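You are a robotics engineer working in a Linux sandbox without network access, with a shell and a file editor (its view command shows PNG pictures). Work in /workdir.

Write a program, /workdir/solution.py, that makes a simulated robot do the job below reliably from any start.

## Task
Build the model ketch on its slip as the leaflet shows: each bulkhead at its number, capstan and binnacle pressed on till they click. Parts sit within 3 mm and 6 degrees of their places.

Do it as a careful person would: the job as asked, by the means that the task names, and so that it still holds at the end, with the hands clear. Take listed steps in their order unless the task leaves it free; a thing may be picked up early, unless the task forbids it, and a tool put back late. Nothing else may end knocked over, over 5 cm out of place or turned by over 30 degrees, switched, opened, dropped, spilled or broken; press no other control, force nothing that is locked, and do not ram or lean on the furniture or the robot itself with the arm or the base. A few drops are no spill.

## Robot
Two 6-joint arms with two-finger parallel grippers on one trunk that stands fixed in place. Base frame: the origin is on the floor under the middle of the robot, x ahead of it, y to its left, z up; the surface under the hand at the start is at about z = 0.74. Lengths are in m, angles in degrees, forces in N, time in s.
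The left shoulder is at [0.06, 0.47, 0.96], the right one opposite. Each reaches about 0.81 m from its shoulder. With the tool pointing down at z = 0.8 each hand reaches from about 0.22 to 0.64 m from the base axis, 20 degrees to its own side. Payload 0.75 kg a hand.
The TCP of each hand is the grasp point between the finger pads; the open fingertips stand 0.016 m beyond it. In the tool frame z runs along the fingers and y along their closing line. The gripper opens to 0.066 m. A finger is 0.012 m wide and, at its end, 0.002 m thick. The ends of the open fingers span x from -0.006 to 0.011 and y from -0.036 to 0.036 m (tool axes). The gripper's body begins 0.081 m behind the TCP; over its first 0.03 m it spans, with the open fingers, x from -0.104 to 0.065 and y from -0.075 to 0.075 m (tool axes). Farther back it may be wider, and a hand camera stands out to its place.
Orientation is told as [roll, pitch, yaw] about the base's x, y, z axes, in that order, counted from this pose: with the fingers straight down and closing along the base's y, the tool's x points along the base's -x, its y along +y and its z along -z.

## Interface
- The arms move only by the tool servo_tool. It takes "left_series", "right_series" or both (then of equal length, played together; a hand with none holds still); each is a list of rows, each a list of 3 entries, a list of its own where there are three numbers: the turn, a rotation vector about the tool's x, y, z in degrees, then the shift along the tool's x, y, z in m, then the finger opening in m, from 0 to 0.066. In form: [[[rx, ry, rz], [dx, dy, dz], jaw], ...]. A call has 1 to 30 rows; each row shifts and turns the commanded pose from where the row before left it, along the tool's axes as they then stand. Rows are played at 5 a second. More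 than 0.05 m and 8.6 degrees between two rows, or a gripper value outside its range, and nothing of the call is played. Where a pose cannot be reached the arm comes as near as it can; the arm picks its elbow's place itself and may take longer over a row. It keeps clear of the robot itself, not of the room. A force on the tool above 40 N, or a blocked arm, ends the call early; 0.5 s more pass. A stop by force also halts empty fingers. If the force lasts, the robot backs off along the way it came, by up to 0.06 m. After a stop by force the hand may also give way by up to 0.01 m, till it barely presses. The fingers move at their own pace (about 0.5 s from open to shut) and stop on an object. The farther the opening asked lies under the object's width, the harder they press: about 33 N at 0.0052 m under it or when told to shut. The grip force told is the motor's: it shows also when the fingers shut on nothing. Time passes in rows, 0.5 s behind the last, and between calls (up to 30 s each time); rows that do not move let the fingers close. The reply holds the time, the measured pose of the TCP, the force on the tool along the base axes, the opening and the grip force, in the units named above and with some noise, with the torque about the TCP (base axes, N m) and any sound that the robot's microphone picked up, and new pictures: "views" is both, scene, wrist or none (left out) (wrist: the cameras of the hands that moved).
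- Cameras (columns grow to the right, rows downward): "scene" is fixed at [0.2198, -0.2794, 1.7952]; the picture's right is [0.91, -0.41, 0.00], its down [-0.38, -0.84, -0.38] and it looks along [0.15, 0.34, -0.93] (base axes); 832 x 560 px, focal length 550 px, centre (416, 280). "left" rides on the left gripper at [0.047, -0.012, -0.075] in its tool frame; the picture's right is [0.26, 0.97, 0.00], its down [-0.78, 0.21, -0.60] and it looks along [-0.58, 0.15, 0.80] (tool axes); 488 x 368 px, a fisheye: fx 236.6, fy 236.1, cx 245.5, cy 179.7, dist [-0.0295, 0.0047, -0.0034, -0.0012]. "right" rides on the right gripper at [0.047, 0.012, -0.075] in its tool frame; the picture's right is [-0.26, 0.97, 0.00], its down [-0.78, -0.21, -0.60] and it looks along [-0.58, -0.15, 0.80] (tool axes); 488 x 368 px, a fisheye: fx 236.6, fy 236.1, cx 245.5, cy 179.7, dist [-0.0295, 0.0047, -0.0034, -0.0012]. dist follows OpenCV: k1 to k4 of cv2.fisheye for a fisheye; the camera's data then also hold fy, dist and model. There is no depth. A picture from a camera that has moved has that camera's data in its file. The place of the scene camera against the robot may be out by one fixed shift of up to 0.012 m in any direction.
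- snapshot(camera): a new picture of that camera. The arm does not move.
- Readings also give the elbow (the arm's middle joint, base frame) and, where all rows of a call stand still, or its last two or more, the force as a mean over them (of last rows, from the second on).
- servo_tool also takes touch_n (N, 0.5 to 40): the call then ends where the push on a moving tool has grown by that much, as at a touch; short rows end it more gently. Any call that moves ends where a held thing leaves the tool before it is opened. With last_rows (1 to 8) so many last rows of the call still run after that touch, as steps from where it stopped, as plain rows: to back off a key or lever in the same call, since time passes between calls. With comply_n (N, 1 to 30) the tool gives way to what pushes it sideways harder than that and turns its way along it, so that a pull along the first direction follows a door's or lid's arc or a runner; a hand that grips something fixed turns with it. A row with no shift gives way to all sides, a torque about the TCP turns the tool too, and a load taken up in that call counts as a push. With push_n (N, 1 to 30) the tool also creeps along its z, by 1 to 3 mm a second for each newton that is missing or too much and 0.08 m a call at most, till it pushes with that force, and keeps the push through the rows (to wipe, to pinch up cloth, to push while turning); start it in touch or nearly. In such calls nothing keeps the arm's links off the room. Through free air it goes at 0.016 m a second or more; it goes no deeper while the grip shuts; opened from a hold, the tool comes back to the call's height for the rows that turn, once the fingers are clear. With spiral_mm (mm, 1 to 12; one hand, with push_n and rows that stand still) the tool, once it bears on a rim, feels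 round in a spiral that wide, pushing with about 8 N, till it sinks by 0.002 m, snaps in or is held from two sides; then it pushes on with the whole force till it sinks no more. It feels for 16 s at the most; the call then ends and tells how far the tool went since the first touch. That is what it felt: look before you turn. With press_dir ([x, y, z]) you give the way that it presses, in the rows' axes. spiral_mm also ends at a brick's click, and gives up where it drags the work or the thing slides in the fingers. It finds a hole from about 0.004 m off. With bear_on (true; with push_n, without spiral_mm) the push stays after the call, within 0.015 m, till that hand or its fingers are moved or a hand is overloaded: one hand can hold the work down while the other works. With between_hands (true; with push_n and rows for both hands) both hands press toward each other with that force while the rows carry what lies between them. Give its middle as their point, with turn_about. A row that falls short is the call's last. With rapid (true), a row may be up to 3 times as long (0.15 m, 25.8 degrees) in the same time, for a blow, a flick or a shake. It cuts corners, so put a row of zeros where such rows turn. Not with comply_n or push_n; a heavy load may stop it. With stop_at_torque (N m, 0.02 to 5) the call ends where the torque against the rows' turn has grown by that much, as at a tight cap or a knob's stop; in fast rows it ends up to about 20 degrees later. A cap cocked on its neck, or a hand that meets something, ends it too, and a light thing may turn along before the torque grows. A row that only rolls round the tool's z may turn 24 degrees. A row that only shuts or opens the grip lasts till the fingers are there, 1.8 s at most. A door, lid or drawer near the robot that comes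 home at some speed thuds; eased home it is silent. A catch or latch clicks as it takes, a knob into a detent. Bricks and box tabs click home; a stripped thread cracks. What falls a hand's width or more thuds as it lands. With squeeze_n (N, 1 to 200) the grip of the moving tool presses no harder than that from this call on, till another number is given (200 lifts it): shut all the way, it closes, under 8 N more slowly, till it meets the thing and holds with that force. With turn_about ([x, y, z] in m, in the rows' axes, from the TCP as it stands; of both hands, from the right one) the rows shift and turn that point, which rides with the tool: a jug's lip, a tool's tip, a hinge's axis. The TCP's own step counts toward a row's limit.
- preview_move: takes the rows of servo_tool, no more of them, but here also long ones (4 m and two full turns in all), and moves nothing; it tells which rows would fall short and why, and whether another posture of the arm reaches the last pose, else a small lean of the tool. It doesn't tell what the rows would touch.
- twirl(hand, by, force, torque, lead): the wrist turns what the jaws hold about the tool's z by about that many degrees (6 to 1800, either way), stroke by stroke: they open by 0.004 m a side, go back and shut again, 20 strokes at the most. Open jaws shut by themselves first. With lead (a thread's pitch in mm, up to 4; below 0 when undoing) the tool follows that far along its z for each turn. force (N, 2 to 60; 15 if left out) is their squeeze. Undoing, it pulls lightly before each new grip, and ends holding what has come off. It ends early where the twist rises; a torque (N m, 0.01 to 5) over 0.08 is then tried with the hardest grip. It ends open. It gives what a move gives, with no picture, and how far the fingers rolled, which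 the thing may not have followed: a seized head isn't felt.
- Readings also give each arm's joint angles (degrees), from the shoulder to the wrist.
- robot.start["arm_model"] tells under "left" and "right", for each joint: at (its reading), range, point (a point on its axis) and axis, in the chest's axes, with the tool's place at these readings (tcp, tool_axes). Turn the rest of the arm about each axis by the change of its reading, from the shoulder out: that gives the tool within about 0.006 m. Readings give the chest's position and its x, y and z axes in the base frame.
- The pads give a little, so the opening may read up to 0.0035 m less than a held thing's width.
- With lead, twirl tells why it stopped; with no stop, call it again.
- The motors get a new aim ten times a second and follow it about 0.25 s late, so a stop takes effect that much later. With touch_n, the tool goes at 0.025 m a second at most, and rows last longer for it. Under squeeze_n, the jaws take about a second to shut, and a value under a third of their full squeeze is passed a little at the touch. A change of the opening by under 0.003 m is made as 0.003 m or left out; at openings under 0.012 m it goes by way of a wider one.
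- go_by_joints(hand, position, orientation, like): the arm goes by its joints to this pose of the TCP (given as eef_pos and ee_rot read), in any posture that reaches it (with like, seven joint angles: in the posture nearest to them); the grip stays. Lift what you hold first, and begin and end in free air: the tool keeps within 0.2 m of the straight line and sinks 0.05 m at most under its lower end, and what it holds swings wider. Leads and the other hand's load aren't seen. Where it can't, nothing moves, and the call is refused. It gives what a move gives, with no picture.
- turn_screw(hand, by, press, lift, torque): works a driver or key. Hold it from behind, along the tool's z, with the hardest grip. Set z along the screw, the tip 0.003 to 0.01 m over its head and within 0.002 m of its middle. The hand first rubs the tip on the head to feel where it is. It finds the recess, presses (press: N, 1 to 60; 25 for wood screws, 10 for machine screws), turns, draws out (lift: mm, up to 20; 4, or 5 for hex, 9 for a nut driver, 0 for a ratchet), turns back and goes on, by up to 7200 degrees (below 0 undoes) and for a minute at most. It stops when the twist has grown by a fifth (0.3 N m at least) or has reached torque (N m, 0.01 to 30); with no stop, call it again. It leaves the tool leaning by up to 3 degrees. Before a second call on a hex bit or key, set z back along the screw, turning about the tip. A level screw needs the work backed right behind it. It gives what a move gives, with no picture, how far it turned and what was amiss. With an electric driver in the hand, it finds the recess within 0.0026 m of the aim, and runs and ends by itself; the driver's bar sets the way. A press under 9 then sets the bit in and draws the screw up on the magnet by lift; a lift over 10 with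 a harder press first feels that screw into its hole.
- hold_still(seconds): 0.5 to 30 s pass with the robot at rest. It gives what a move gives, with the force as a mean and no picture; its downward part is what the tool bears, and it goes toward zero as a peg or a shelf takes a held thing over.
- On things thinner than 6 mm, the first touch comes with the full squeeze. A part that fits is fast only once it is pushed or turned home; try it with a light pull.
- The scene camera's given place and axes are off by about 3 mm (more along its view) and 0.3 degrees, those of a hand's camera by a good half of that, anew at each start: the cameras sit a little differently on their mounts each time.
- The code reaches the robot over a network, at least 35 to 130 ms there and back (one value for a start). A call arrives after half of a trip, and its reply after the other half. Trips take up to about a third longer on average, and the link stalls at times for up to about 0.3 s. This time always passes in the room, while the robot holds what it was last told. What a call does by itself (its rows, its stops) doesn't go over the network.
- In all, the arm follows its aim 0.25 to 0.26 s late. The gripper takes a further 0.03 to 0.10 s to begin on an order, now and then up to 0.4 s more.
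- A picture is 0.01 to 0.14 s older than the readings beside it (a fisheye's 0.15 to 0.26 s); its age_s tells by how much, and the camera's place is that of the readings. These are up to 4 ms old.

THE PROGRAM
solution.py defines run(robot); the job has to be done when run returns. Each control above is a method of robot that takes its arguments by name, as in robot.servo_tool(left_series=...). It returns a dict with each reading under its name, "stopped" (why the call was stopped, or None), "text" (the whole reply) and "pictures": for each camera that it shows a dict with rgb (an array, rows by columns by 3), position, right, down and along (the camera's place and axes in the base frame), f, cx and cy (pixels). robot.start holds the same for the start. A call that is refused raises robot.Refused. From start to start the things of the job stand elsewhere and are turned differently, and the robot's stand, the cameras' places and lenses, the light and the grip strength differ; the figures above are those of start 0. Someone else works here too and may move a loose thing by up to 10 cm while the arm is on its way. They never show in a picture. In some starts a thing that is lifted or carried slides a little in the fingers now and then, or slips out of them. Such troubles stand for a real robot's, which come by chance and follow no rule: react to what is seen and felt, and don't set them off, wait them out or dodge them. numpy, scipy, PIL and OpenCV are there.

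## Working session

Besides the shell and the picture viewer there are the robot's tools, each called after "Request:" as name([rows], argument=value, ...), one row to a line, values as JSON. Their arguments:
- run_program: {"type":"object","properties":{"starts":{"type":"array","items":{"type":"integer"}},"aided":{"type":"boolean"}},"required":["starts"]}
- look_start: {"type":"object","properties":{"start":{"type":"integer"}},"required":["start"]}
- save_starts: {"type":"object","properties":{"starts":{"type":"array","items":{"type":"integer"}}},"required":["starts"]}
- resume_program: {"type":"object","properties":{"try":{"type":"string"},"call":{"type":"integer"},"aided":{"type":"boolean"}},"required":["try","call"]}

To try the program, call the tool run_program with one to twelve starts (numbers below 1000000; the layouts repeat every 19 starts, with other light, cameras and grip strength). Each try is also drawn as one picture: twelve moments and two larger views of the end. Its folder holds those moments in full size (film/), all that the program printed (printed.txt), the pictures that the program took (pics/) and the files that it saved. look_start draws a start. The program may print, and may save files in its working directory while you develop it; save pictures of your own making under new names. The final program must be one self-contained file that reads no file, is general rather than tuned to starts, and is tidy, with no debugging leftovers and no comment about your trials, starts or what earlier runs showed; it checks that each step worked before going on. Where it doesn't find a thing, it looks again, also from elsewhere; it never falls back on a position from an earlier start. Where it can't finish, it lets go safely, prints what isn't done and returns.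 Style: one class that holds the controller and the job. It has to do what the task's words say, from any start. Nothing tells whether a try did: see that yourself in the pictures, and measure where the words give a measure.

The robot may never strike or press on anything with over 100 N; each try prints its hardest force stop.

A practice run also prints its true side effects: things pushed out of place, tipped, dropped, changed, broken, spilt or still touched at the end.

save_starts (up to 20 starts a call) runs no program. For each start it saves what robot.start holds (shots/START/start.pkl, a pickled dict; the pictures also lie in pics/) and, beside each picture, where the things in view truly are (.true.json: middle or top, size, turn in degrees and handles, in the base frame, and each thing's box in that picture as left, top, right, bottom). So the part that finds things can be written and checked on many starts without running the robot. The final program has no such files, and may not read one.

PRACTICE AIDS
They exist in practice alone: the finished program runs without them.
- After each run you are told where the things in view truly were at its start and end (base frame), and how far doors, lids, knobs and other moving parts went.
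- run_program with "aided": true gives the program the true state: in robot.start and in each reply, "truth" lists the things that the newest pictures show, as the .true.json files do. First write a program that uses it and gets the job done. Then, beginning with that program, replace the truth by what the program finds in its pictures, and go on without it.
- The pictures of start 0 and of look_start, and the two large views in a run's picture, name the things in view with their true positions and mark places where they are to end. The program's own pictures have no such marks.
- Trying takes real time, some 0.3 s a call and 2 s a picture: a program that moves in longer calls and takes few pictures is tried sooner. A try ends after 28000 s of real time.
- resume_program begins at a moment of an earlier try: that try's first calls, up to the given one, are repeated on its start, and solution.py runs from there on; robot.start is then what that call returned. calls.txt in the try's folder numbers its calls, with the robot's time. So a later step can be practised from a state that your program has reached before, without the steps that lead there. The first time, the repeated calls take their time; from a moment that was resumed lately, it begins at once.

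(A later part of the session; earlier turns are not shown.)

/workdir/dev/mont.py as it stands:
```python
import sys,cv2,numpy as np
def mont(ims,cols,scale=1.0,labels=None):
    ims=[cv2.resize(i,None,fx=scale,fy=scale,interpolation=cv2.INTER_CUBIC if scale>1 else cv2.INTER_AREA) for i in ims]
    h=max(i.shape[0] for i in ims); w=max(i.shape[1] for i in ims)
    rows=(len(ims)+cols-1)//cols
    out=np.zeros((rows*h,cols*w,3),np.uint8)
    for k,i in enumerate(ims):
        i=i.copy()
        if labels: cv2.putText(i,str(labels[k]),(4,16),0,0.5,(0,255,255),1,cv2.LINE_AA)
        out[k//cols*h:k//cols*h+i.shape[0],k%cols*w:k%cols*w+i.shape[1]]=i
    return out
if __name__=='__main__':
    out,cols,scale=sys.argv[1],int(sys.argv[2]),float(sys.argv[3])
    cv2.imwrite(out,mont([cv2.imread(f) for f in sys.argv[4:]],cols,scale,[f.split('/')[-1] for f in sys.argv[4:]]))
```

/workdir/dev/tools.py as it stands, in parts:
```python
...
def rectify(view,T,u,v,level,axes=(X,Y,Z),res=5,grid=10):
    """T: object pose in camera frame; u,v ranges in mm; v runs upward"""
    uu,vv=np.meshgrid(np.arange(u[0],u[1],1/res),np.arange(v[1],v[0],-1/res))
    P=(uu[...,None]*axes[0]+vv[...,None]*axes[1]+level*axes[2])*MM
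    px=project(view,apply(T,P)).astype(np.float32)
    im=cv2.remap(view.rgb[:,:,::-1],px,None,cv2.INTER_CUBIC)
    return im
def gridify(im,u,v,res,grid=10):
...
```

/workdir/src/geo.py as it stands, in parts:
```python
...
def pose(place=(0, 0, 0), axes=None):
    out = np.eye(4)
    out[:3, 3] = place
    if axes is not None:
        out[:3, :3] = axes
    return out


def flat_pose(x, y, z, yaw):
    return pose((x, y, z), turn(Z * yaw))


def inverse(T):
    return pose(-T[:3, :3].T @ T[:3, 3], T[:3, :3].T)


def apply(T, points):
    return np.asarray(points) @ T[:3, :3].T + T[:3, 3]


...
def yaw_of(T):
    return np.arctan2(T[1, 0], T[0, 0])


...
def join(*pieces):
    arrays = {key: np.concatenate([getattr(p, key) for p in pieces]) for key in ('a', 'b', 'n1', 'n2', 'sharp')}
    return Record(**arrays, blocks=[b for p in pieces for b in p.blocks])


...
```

View /workdir/v/a.png

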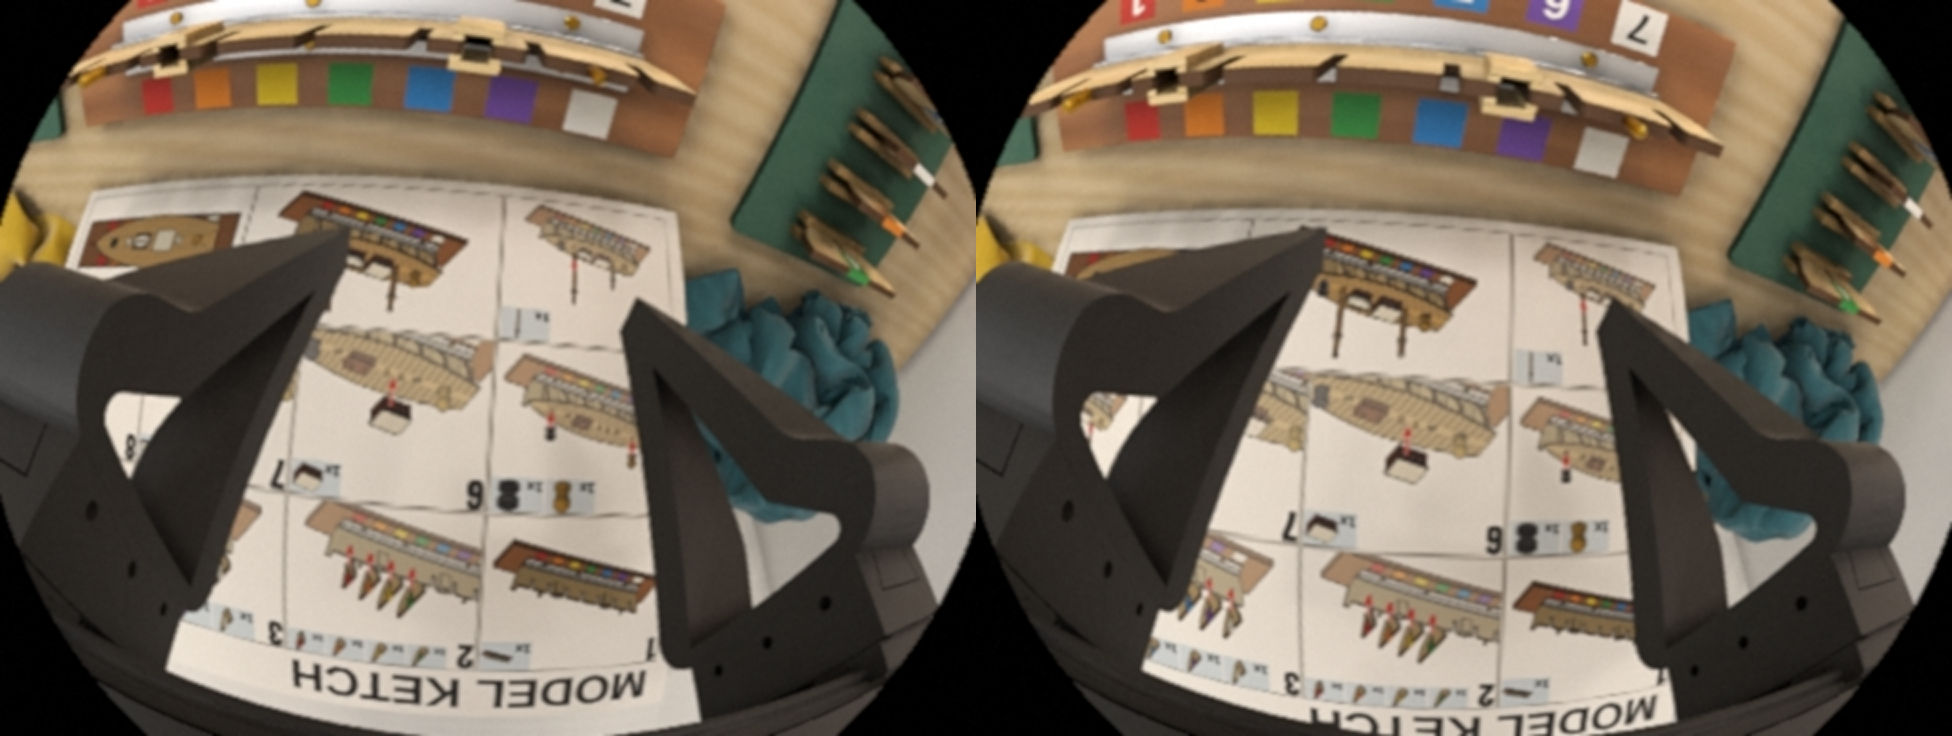

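View /workdir/v/b.png

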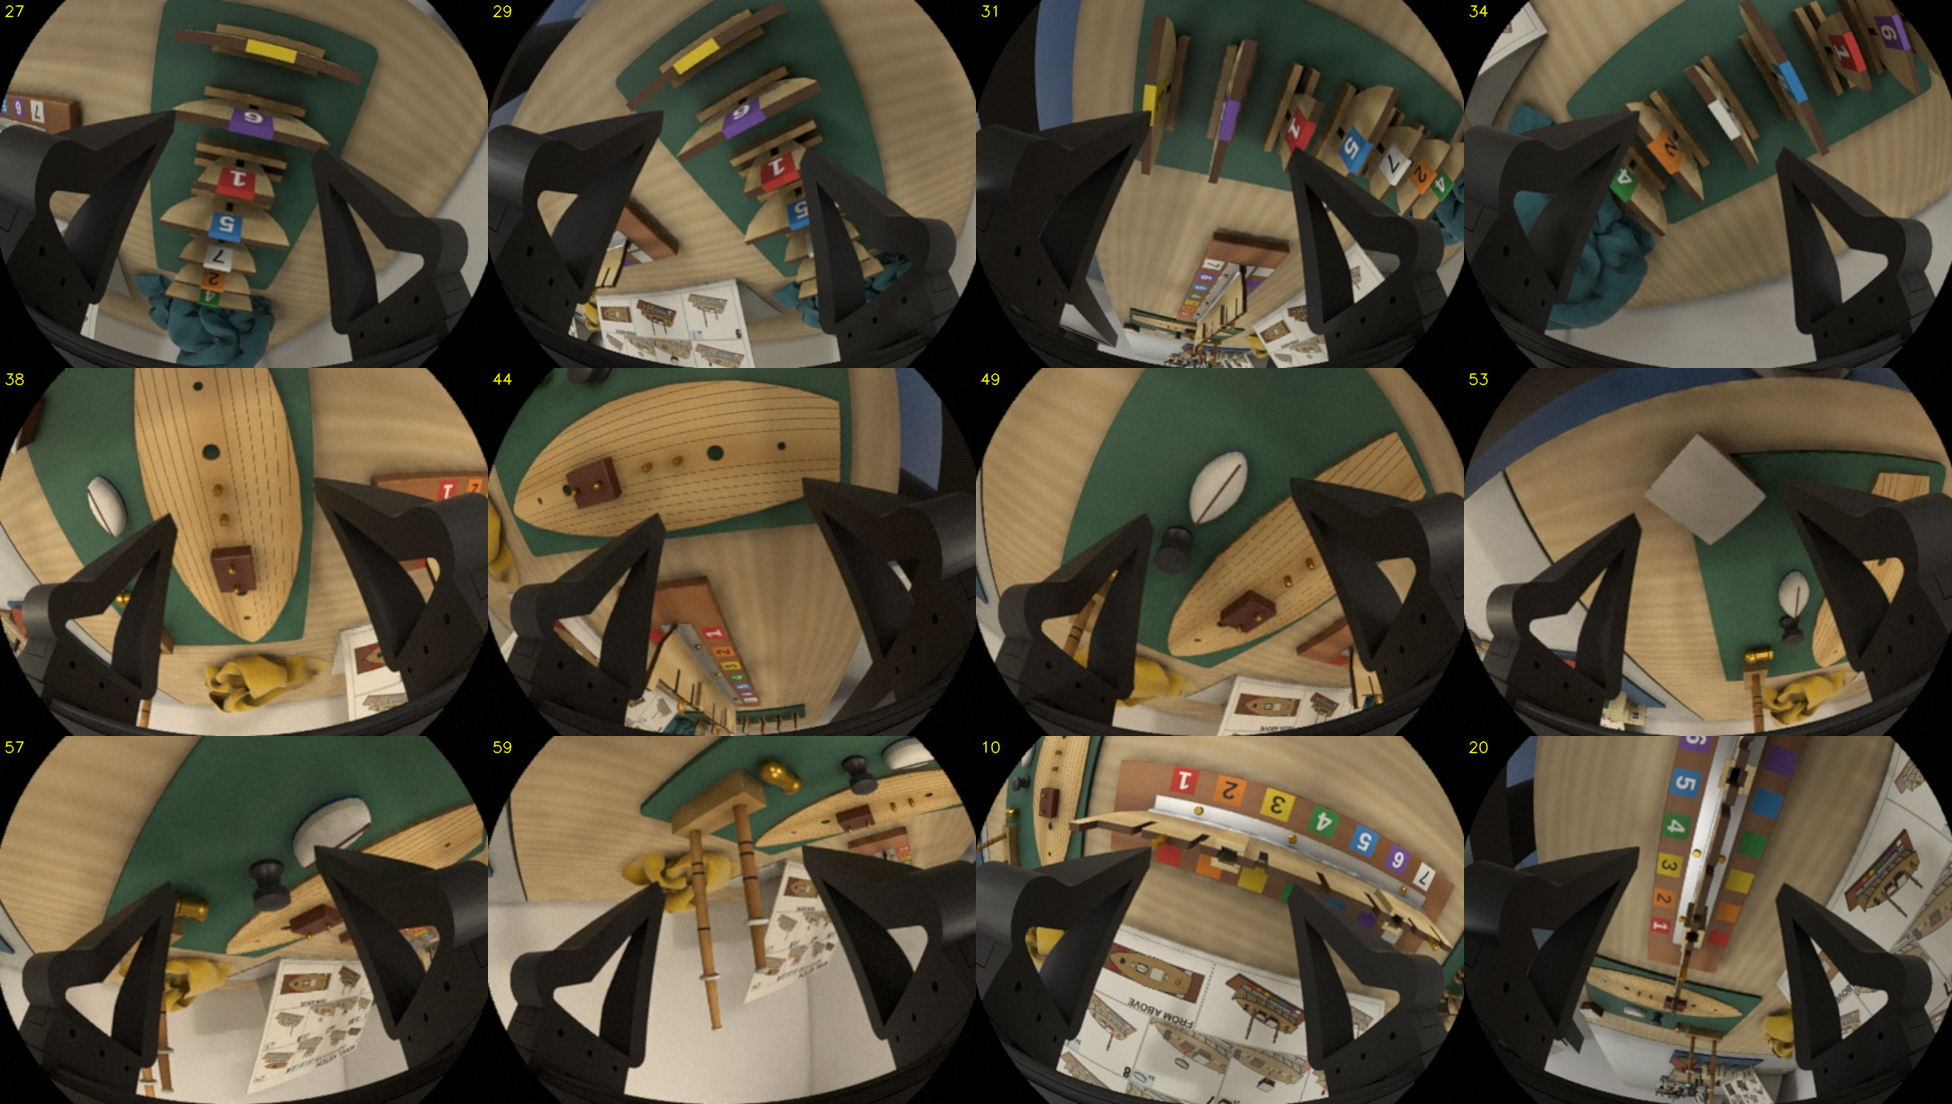

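```bash
cd /workdir && cat dev/c10.py dev/c11.py dev/c12.py; python3 - <<'E'
import json,glob,numpy as np
for n in range(19):
    T={}
    for f in glob.glob(f'shots/{n}/pics/*.true.json'):
        d=json.load(open(f)); d=d if isinstance(d,list) else d.get('things',d)
        for t in d: T[t['name']+(str(t['size'][1]) if t['name']=='bulkhead' else '')]=t
    b=T['ship fittings board'];r=T['bulkhead board'];s=T['keel building slip'];l=T.get('ketch leaflet')
    if n==0: print(l,r,b)
    print(n,'board',b['centre'][:2],b['yaw'],'rack',r['centre'][:2],r['yaw'],'slip',s['centre'][:2],s['yaw'],'leaf',l and (l['centre'],l['yaw'],l.get('tilt')))
E
```

```text
from tools import *
run='005_start7';K=KetchBuilder(Replay(run));S=shots(run);slip=K.things['slip'];board=K.things['board']
K.put(slip,None,flat_pose(.418,.085,.74,-89*DEG),(.5*MM,.5*MM,.2*MM),(.05*DEG,.05*DEG,.4*DEG))
K.put(board,None,flat_pose(.407,-.263,.74,-3*DEG),(.5*MM,.5*MM,.2*MM),(.05*DEG,.05*DEG,.4*DEG))
board.shape=join(prism(rounded(165,110,6),0,8),screen([(x,y,z) for x in(-152,152) for y in(-5,101) for z in(8,14)]))
for i in list(range(1,27,3))+[45,46,44,47,56,48,43,38,40,50,53,57,59,60,61]:
    v=replay_view(K,S[i]);f=K.measure(v,slip);g=K.measure(v,board,.4) if i>26 else f
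    if i>26: print(i,'%.2f %d  %.2f %d'%(f.share,f.count,g.share,g.count),K.arms['right'].errors[0]/DEG)
print(K.place(board)[:3,3],yaw_of(K.place(board))/DEG)
V={}
for i in range(27,62):
    v=replay_view(K,S[i])
    if i>36: K.measure(v,board,.4);K.set_screens(v)
    v.camera=None;V[i]=v
pickle.dump((V,K.place(board)),open('/workdir/dev/V7.pkl','wb'))
D=flat_pose(.408,-.215,.748,-3*DEG)
u,w=(-160,160),(-60,60)
ims=[gridify(rectify(V[i],inverse(V[i].pose)@D,u,w,4,res=5),u,w,5) for i in(45,47)]
cv2.imwrite('/workdir/v/a.png',np.vstack(ims))
from tools import *
V,B=pickle.load(open('/workdir/dev/V7.pkl','rb'))
def side(i,p,u,w,res,axis=None,grid=5):
    c=V[i].pose[:3,3]-p;a=Z if axis is None else axis;n=unit(c-a*(c@a));ax=(np.cross(a,n),a,n)
    return gridify(rectify(V[i],inverse(V[i].pose)@pose(p),u,w,0,ax,res),u,w,res,grid)
cap=np.array([.402,-.297,.748]);bi=np.array([.453,-.331,.757]);di=np.array([.354,-.297,.748])
ims=[side(57,cap,(-18,18),(-10,38),9),side(61,cap,(-18,18),(-10,38),9)]
ims+=[side(i,bi,(-18,18),(-24,24),9,-Y) for i in(58,56)]
a=np.hstack(ims)
def top(i,T,u,w,l,res): return gridify(rectify(V[i],inverse(V[i].pose)@T,u,w,l,res=res),u,w,res,5)
D=flat_pose(*di,1*DEG)
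b=np.hstack([top(48,D,(-36,36),(-20,20),4,9),top(50,D,(-36,36),(-20,20),4,9)])
c=np.hstack([gridify(rectify(V[i],inverse(V[i].pose)@D,(-36,36),(-12,24),0,(X,Z,-Y),9),(-36,36),(-12,24),9,5) for i in(61,57)])
m=np.hstack([side(i,np.array(p),(-17,17),(-5,195),5.58,grid=10) for i,p in((61,(.488,-.336,.748)),(59,(.488,-.336,.748)),(61,(.538,-.339,.748)))])
L=np.vstack([a,b,c]);cv2.imwrite('/workdir/v/a.png',np.hstack([L,m[:L.shape[0]]]))
from shapes import *
V,B=pickle.load(open('/workdir/dev/V7.pkl','rb'))
J={'deck':(deck,DECK,flat_pose(.408,-.215,.748,-3*DEG)@pose((.003,0,0)),range(37,50)),'capstan':(capstan,CAPSTAN,flat_pose(.402,-.297,.748,0),(39,40,41,43,49,50,51,56,57,58,59,60,61)),
'binnacle':(binnacle,BINNACLE,pose((.453,-.331,.757),turn(X*90*DEG))@pose((0,0,-.016)),(40,41,42,43,48,49,50,56,58,59,60,61)),
'dinghy':(dinghy,DINGHY,flat_pose(.354,-.297,.748,DEG),(38,39,48,49,50,51,53,57,58,61)),'cabin':(cabin,CABIN,flat_pose(.248,-.35,.748,36*DEG),(48,49,52,53,54,55,56)),
'short':(mast,SHORT,flat_pose(.488,-.336,.748,0),(56,58,59,60,61)),'tall':(mast,TALL,flat_pose(.538,-.339,.748,0),(59,60,61))}
ims=[]
for n,(make,par,T,I) in J.items():
    oth=[(m(p),W) for k,(m,p,W,_) in J.items() if k!=n]+[(board_shape(),B)]
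    obs=[]
    for i in I:
        v=V[i];P=inverse(v.pose)@T;others=[(s,inverse(v.pose)@W) for s,W in oth]
        f=match_shape(v,make(par),P,np.diag([1*MM]*3+[(.4 if n in('deck','short','tall') else 1.5)*DEG]*3),others)
        if f.count>15: obs.append(Record(view=v,pose=f.pose,prior=P,sigma=np.array([.8*MM]*3+[.6*DEG]*3),others=others,share=f.share))
    print(n,np.array([o.share for o in obs]))
    free=[k for k in par if k not in('a',) or n!='deck']
    bundle(make,par,obs,free,iters=5,reach=2.5,spacing=2.0)
    ims.append(sheet(make(par),obs[::max(1,len(obs)//4)][:4],230,4))
cv2.imwrite('/workdir/v/a.png',mont(ims,2))Traceback (most recent call last):
  File "<stdin>", line 7, in <module>
KeyError: 'ship fittings board'
```

```bash
cd /workdir && cat > dev/truth.py <<'E'
import json,glob
W={50:1,80:2,98:3,106:4,102:5,90:6,70:7}
def key(t):
    n=t['name']
    if n=='bulkhead': return 'bulkhead %d'%W[round(t['size'][1]*1000)]
    return {'keel building slip':'slip','ship deck':'deck','ship cabin':'cabin','bulkhead board':'rack','ship fittings board':'board','ketch leaflet':'leaflet'}.get(n,n)
def truth(n):
    T={}
    for m in [k for k in (n,n%19,n%19+19,n%19+38,n%19+57)][::-1]:
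        for f in glob.glob(f'/workdir/shots/{m}/pics/*.true.json'):
            d=json.load(open(f)); d=d if isinstance(d,list) else d.get('things',d)
            for t in d: T[key(t)]=t
    return T
E
python3 - <<'E'
import sys;sys.path.insert(0,'dev')
from truth import *
for n in range(19):
    T=truth(n)
    if n==0: print(T['leaflet'],T['rack'],T['board'])
    print(n,*[(k,T[k]['centre'][:2],T[k]['yaw']) for k in('board','rack','slip','leaflet') if k in T],[k[-1] for k in sorted((k for k in T if k.startswith('bulk')),key=lambda k:T[k]['centre'][0])])
E
```

```text
Traceback (most recent call last):
  File "<stdin>", line 5, in <module>
KeyError: 'leaflet'
```

```bash
cd /workdir && ls shots/0 shots/0/pics; head -c 1500 shots/0/pics/000_scene.true.json; echo; cat shots/0/pics/*left.true.json | head -c 600; grep -l leaflet -r shots | head; head -50 v/list.txt
```

```text
shots/0:
pics
start.pkl

shots/0/pics:
000_left.json
000_left.png
000_left.true.json
000_right.json
000_right.png
000_right.true.json
000_scene.json
000_scene.png
000_scene.true.json
{"time_s": 0.0, "things": [{"name": "keel building slip", "centre": [0.552, 0.097, 0.791], "size": [0.38, 0.1, 0.102], "yaw": -87.0, "tilt": 0, "foot_top_z": [0.74, 0.842], "box": [424, 179, 556, 348]}, {"name": "bulkhead", "centre": [0.426, 0.439, 0.773], "size": [0.006, 0.05, 0.05], "yaw": -2.0, "tilt": 0, "foot_top_z": [0.748, 0.798], "box": [362, 132, 373, 158]}, {"name": "bulkhead", "centre": [0.558, 0.435, 0.773], "size": [0.006, 0.08, 0.05], "yaw": -2.0, "tilt": 0, "foot_top_z": [0.748, 0.798], "box": [415, 109, 431, 140]}, {"name": "bulkhead", "centre": [0.338, 0.442, 0.773], "size": [0.006, 0.098, 0.05], "yaw": -2.0, "tilt": 0, "foot_top_z": [0.748, 0.798], "box": [321, 136, 338, 174]}, {"name": "bulkhead", "centre":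 [0.602, 0.433, 0.773], "size": [0.006, 0.106, 0.05], "yaw": -2.0, "tilt": 0, "foot_top_z": [0.748, 0.798], "box": [431, 98, 452, 138]}, {"name": "bulkhead", "centre": [0.47, 0.438, 0.773], "size": [0.006, 0.102, 0.05], "yaw": -2.0, "tilt": 0, "foot_top_z": [0.748, 0.798], "box": [377, 117, 396, 155]}, {"name": "bulkhead", "centre": [0.382, 0.44, 0.773], "size": [0.006, 0.09, 0.05], "yaw": -2.0, "tilt": 0, "foot_top_z": [0.748, 0.798], "box": [341, 131, 357, 166]}, {"name": "bulkhead", "centre": [0.514, 0.436, 0.773], "size": [0.006, 0.07, 0.05], "yaw": -2.0, "tilt": 0, "foot_top_z": [0.748, 0.798], "box": [398, 116, 412, 146]}, {"name": "ship deck", "centre": [0.453, -0.192, 0.76], "size": [0.304, 0.106, 0.024], "yaw": 0.0, "tilt": 0, "foot_top_z": [0.74
{"time_s": 0.0, "things": [{"name": "keel building slip", "centre": [0.552, 0.097, 0.791], "size": [0.38, 0.1, 0.102], "yaw": -87.0, "tilt": 0, "foot_top_z": [0.74, 0.842], "box": [-1, 46, 199, 159]}, {"name": "bulkhead", "centre": [0.426, 0.439, 0.773], "size": [0.006, 0.05, 0.05], "yaw": -2.0, "tilt": 0, "foot_top_z": [0.748, 0.798], "box": [297, 58, 334, 77]}, {"name": "bulkhead", "centre": [0.558, 0.435, 0.773], "size": [0.006, 0.08, 0.05], "yaw": -2.0, "tilt": 0, "foot_top_z": [0.748, 0.798], "box": [261, 137, 311, 160]}, {"name": "bulkhead", "centre": [0.338, 0.442, 0.773], "size": [0.00shots/20/pics/000_scene.true.json
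shots/20/pics/000_right.true.json
shots/20/pics/000_left.true.json
0 [0.4519, 0.338, 1.0181] [0.2837, -0.0615, 1.051] [ 0.2198 -0.2794  1.7952] 549.8 [0.0, 0.0001, 0.96]
     keel building slip [0.552, 0.097, 0.791] -87.0 0 [0.74, 0.842]
     ship deck [0.453, -0.192, 0.76] 0.0 0 [0.748, 0.772]
     ship cabin [0.274, -0.288, 0.758] -47.0 11 [0.74, 0.777]
     dinghy [0.629, -0.266, 0.753] -90.0 25 [0.74, 0.766]
     short mast [0.54, -0.308, 0.816] -90.0 0 [0.748, 0.884]
     tall mast [0.59, -0.308, 0.841] -90.0 0 [0.748, 0.934]
     capstan [0.437, -0.324, 0.761] -90.0 0 [0.748, 0.774]
     binnacle [0.485, -0.292, 0.764] -90.0 0 [0.748, 0.78]
     bulkhead board [0.47, 0.438, 0.75] -92.0 0 [0.74, 0.761]
1 [0.3264, 0.1371, 0.9987] [0.3293, -0.1309, 1.0102] [-0.0177  0.1816  2.1851] 769.3 [0.0001, -0.0, 0.9602]
     keel building slip [0.515, 0.043, 0.791] -96.0 0 [0.74, 0.842]
     ship deck [0.46, -0.234, 0.76] 2.0 0 [0.748, 0.772]
     ship cabin [0.302, -0.358, 0.761] -25.0 0 [0.748, 0.774]
     dinghy [0.446, -0.352, 0.756] 64.0 0 [0.748, 0.764]
     short mast [0.551, -0.348, 0.816] -88.0 0 [0.748, 0.884]
     tall mast [0.601, -0.346, 0.841] -88.0 0 [0.748, 0.934]
     capstan [0.499, -0.365, 0.761] -122.0 0 [0.748, 0.774]
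     binnacle [0.58, -0.397, 0.753] -92.0 125 [0.736, 0.77]
     ship fittings board [0.464, -0.282, 0.755] -88.0 0 [0.74, 0.77]
2 [0.2608, 0.1277, 1.0945] [0.3367, -0.108, 1.0404] [ 0.1992 -0.2861  1.8077] 544.7 [-0.0001, -0.0001, 0.9599]
     keel building slip [0.475, 0.065, 0.791] 102.0 0 [0.74, 0.842]
     ship deck [0.453, -0.242, 0.76] 0.0 0 [0.748, 0.772]
     ship cabin [0.385, -0.372, 0.761] -160.0 0 [0.748, 0.774]
     dinghy [0.31, -0.41, 0.753] -167.0 23 [0.738, 0.767]
     short mast [0.54, -0.358, 0.816] -90.0 0 [0.748, 0.884]
     tall mast [0.59, -0.358, 0.841] -90.0 0 [0.748, 0.934]
     capstan [0.452, -0.433, 0.751] -5.0 90 [0.737, 0.764]
     binnacle [0.516, -0.413, 0.749] -15.0 90 [0.74, 0.758]
     ship fittings board [0.455, -0.29, 0.755] -90.0 0 [0.74, 0.77]
3 [0.3533, 0.223, 1.0082] [0.2786, -0.0817, 1.0535] [0.1999 0.1166 1.8761] 435.3 [0.0002, 0.0, 0.96]
     keel building slip [0.509, 0.045, 0.791] -88.0 0 [0.74, 0.842]
     ship deck [0.457, -0.226, 0.76] 1.0 0 [0.748, 0.772]
     ship cabin [0.298, -0.379, 0.761] 43.0 0 [0.748, 0.774]
     dinghy [0.392, -0.341, 0.756] -89.0 0 [0.748, 0.764]
     short mast [0.545, -0.342, 0.816] -89.0 0 [0.748, 0.884]
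     tall mast [0.595, -0.341, 0.841] -89.0 0 [0.748, 0.934]
     capstan [0.462, -0.412, 0.753] 167.0 0 [0.74, 0.766]
     binnacle [0.508, -0.415, 0.749] -86.0 88 [0.737, 0.761]
     bulkhead board [0.47, 0.396, 0.75] -101.0 0 [0.74, 0.761]
4 [0.3081, 0.1752, 1.0675] [0.3384, -0.1036, 1.0231] [0.0404 0.1102 2.2121] 769.3 [-0.0001, -0.0, 0.96]
     keel building slip [0.561, 0.032, 0.791] -88.0 0 [0.74, 0.842]
     ship deck [0.453, -0.242, 0.76] 0.0 0 [0.748, 0.772]
     ship cabin [0.274, -0.334, 0.758] 80.0 13 [0.74, 0.776]
     dinghy [0.387, -0.356, 0.756] -90.0 0 [0.748, 0.764]
     short mast [0.54, -0.358, 0.816] -90.0 0 [0.748, 0.884]
     tall mast [0.59, -0.358, 0.841] -90.0 0 [0.748, 0.934]
     capstan [0.479, -0.372, 0.761] -132.0 0 [0.748, 0.774]
     binnacle [0.578, -0.414, 0.749] 141.0 90 [0.74, 0.758]
     ship fittings board [0.455, -0.29, 0.755] -90.0 0 [0.74, 0.77]
```

```bash
cd /workdir && python3 - <<'E'
import sys;sys.path.insert(0,'dev')
from mont import mont
import cv2
ims=[cv2.imread(f'shots/{n}/pics/000_scene.png') for n in range(1,13)]
cv2.imwrite('v/a.png',mont(ims,3,0.8,list(range(1,13))))
from truth import *
for n in range(19):
    T=truth(n)
    print(n,*[(k,T[k]['centre'][:2],T[k]['yaw']) for k in('deck','rack','slip','leaflet') if k in T],''.join(k[-1] for k in sorted((k for k in T if k.startswith('bulk')),key=lambda k:T[k]['centre'][0])))
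E
```

```text
0 ('deck', [0.453, -0.192], 0.0) ('rack', [0.47, 0.438], -92.0) ('slip', [0.552, 0.097], -87.0) 3615724
1 ('deck', [0.46, -0.234], 2.0) ('slip', [0.515, 0.043], -96.0) ('leaflet', [0.71, 0.07], -90.0) 3615724
2 ('deck', [0.453, -0.242], 0.0) ('rack', [0.454, 0.364], -92.0) ('slip', [0.475, 0.065], 102.0) 3615724
3 ('deck', [0.457, -0.226], 1.0) ('rack', [0.47, 0.396], -101.0) ('slip', [0.509, 0.045], -88.0) 3615724
4 ('deck', [0.453, -0.242], 0.0) ('slip', [0.561, 0.032], -88.0) 3615724
5 ('deck', [0.556, -0.186], -1.0) ('rack', [0.56, 0.435], -83.0) ('slip', [0.614, 0.097], -91.0) 3615724
6 ('deck', [0.45, -0.248], -1.0) ('rack', [0.486, 0.375], -90.0) ('slip', [0.499, 0.03], -87.0) 3615724
7 ('deck', [0.408, -0.215], -3.0) ('slip', [0.418, 0.085], -89.0) 3615724
8 ('deck', [0.453, -0.192], 0.0) ('slip', [0.462, 0.099], -74.0) 3615724
9 ('deck', [0.435, -0.244], 1.0) ('rack', [0.451, 0.395], -84.0) ('slip', [0.539, 0.054], -93.0) 3615724
10 ('deck', [0.505, -0.213], 4.0) ('slip', [0.539, 0.085], -81.0) 3615724
11 ('deck', [0.453, -0.242], 0.0) ('slip', [0.5, 0.056], -93.0) 3615724
12 ('deck', [0.453, -0.242], 0.0) ('rack', [0.467, 0.374], -94.0) ('slip', [0.495, 0.036], -99.0) 3615724
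13 ('deck', [0.479, -0.164], 1.0) ('slip', [0.53, 0.114], -75.0) 3615724
14 ('deck', [0.453, -0.242], 0.0) ('rack', [0.471, 0.362], -90.0) ('slip', [0.483, 0.048], -67.0) 3615724
15 ('deck', [0.403, -0.192], 0.0) ('slip', [0.455, 0.081], -94.0) 3615724
16 ('deck', [0.503, -0.192], 0.0) ('slip', [0.52, 0.086], -100.0) 3615724
17 ('deck', [0.453, -0.242], 0.0) ('rack', [0.473, 0.404], -86.0) ('slip', [0.483, 0.041], -83.0) 3615724
18 ('deck', [0.378, -0.227], 4.0) ('slip', [0.422, 0.064], -113.0) 3615724
```

View /workdir/v/a.png

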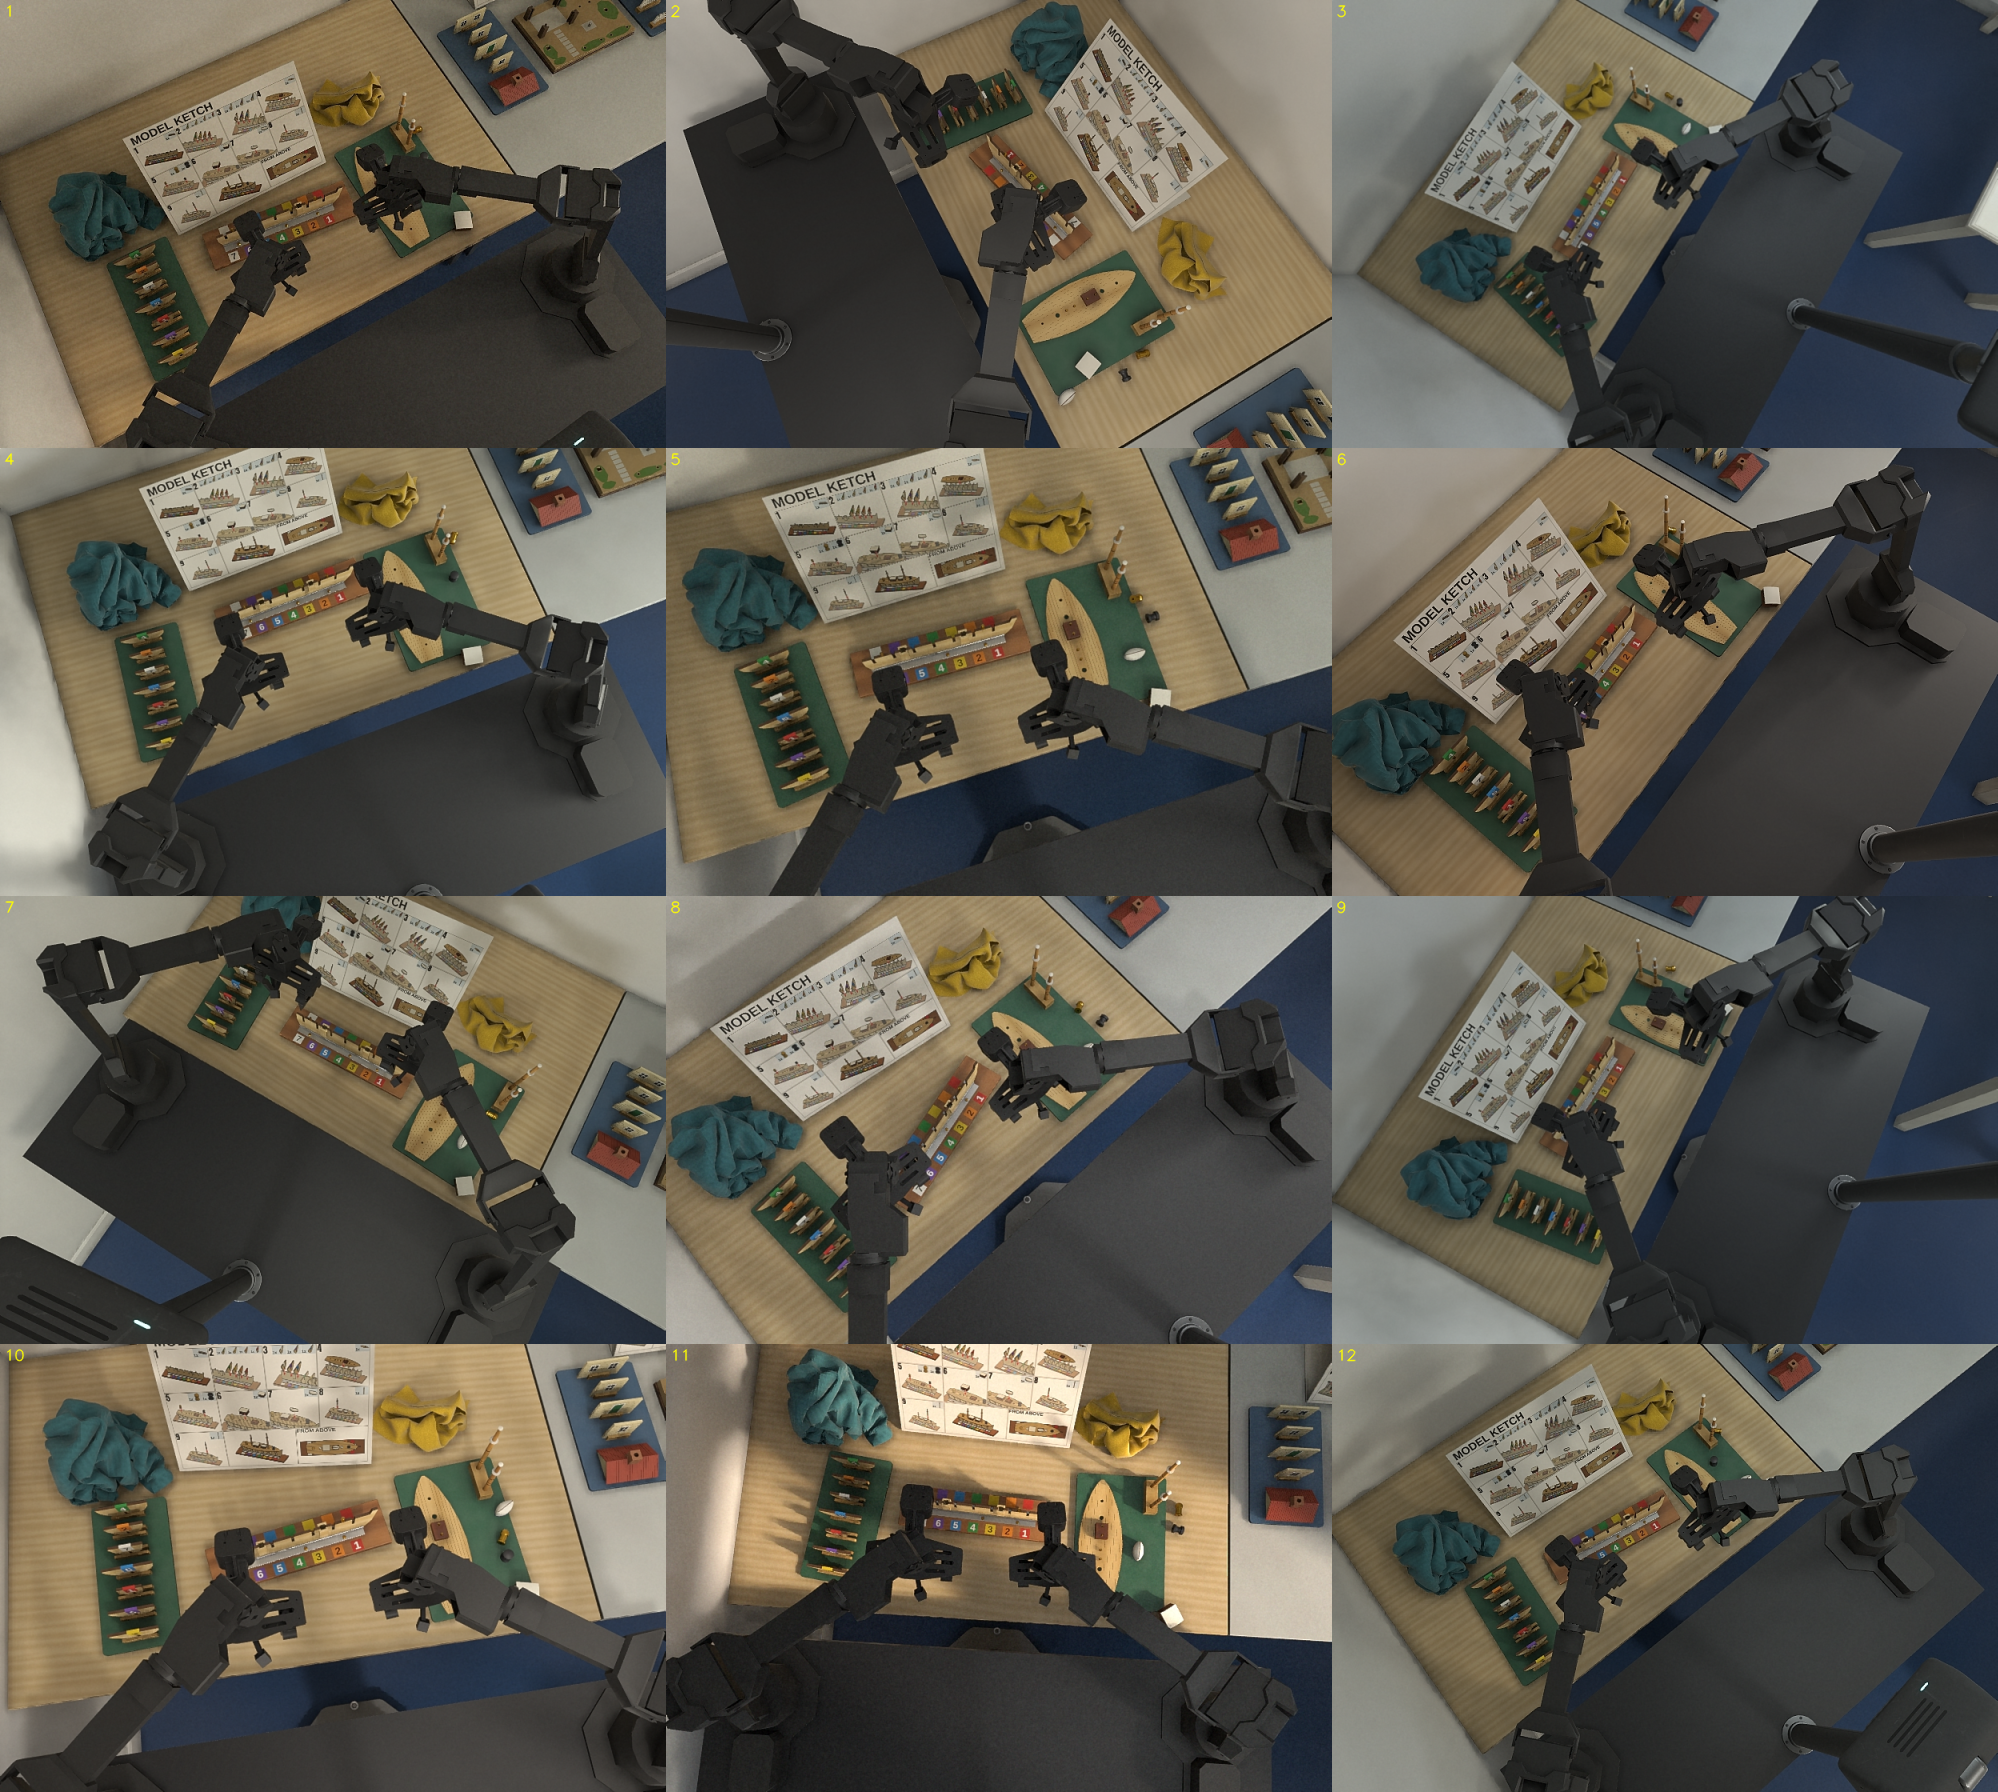

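```bash
cd /workdir && cat > dev/c13.py <<'E'
from shapes import *
from truth import truth
V,B=pickle.load(open('/workdir/dev/V7.pkl','rb'));T=truth(7)
for k in sorted(T):
    if k.startswith(('bulk','rack')): print(k,T[k])
c=T['bulkhead 5']['centre'];R=flat_pose(c[0],c[1],.74,T['bulkhead 5']['yaw']*DEG)
ims=[]
for i,k,side in((27,1,-1),(27,6,-1),(29,5,-1),(31,5,-1),(34,2,-1),(34,6,1),(35,5,1),(36,7,1)):
    c=T['bulkhead %d'%k]['centre'];P=flat_pose(c[0],c[1],.748,yaw_of(R));u,w=(-56,56),(-6,54)
    print(i,apply(inverse(P),V[i].pose[:3,3])/MM)
    ims.append(gridify(rectify(V[i],inverse(V[i].pose)@P,u,w,2.5*side,(Y,Z,X),6),u,w,6))
u,w=(-170,60),(-90,90)
ims2=[gridify(rectify(V[i],inverse(V[i].pose)@R,u,w,21,res=4),u,w,4) for i in(27,31)]
cv2.imwrite('/workdir/v/a.png',mont(ims,3));cv2.imwrite('/workdir/v/b.png',mont(ims2,2))
E
cd dev && python3 c13.py
```

```text
bulkhead 1 {'name': 'bulkhead', 'centre': [0.375, 0.441, 0.773], 'size': [0.006, 0.05, 0.05], 'yaw': 4.0, 'tilt': 0, 'foot_top_z': [0.748, 0.798], 'box': [375, 127, 406, 147]}
bulkhead 2 {'name': 'bulkhead', 'centre': [0.507, 0.45, 0.773], 'size': [0.006, 0.08, 0.05], 'yaw': 4.0, 'tilt': 0, 'foot_top_z': [0.748, 0.798]}
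bulkhead 3 {'name': 'bulkhead', 'centre': [0.287, 0.434, 0.773], 'size': [0.006, 0.098, 0.05], 'yaw': 4.0, 'tilt': 0, 'foot_top_z': [0.748, 0.798], 'box': [385, 75, 434, 102]}
bulkhead 4 {'name': 'bulkhead', 'centre': [0.551, 0.453, 0.773], 'size': [0.006, 0.106, 0.05], 'yaw': 4.0, 'tilt': 0, 'foot_top_z': [0.748, 0.798], 'box': [350, 211, 370, 230]}
bulkhead 5 {'name': 'bulkhead', 'centre': [0.419, 0.444, 0.773], 'size': [0.006, 0.102, 0.05], 'yaw': 4.0, 'tilt': 0, 'foot_top_z': [0.748, 0.798], 'box': [357, 149, 406, 172]}
bulkhead 6 {'name': 'bulkhead', 'centre': [0.331, 0.437, 0.773], 'size': [0.006, 0.09, 0.05], 'yaw': 4.0, 'tilt': 0, 'foot_top_z': [0.748, 0.798], 'box': [378, 102, 423, 125]}
bulkhead 7 {'name': 'bulkhead', 'centre': [0.463, 0.447, 0.773], 'size': [0.006, 0.07, 0.05], 'yaw': 4.0, 'tilt': 0, 'foot_top_z': [0.748, 0.798], 'box': [365, 174, 389, 189]}
27 [-94.993  -8.062 167.832]
27 [-50.821  -7.141 167.832]
29 [-132.352   28.722  164.794]
31 [-101.484   51.928  163.868]
34 [-66.36  -36.466 175.655]
34 [110.119 -35.775 175.655]
35 [-78.573 -44.736 168.534]
36 [ 13.433 -40.003 174.741]
```

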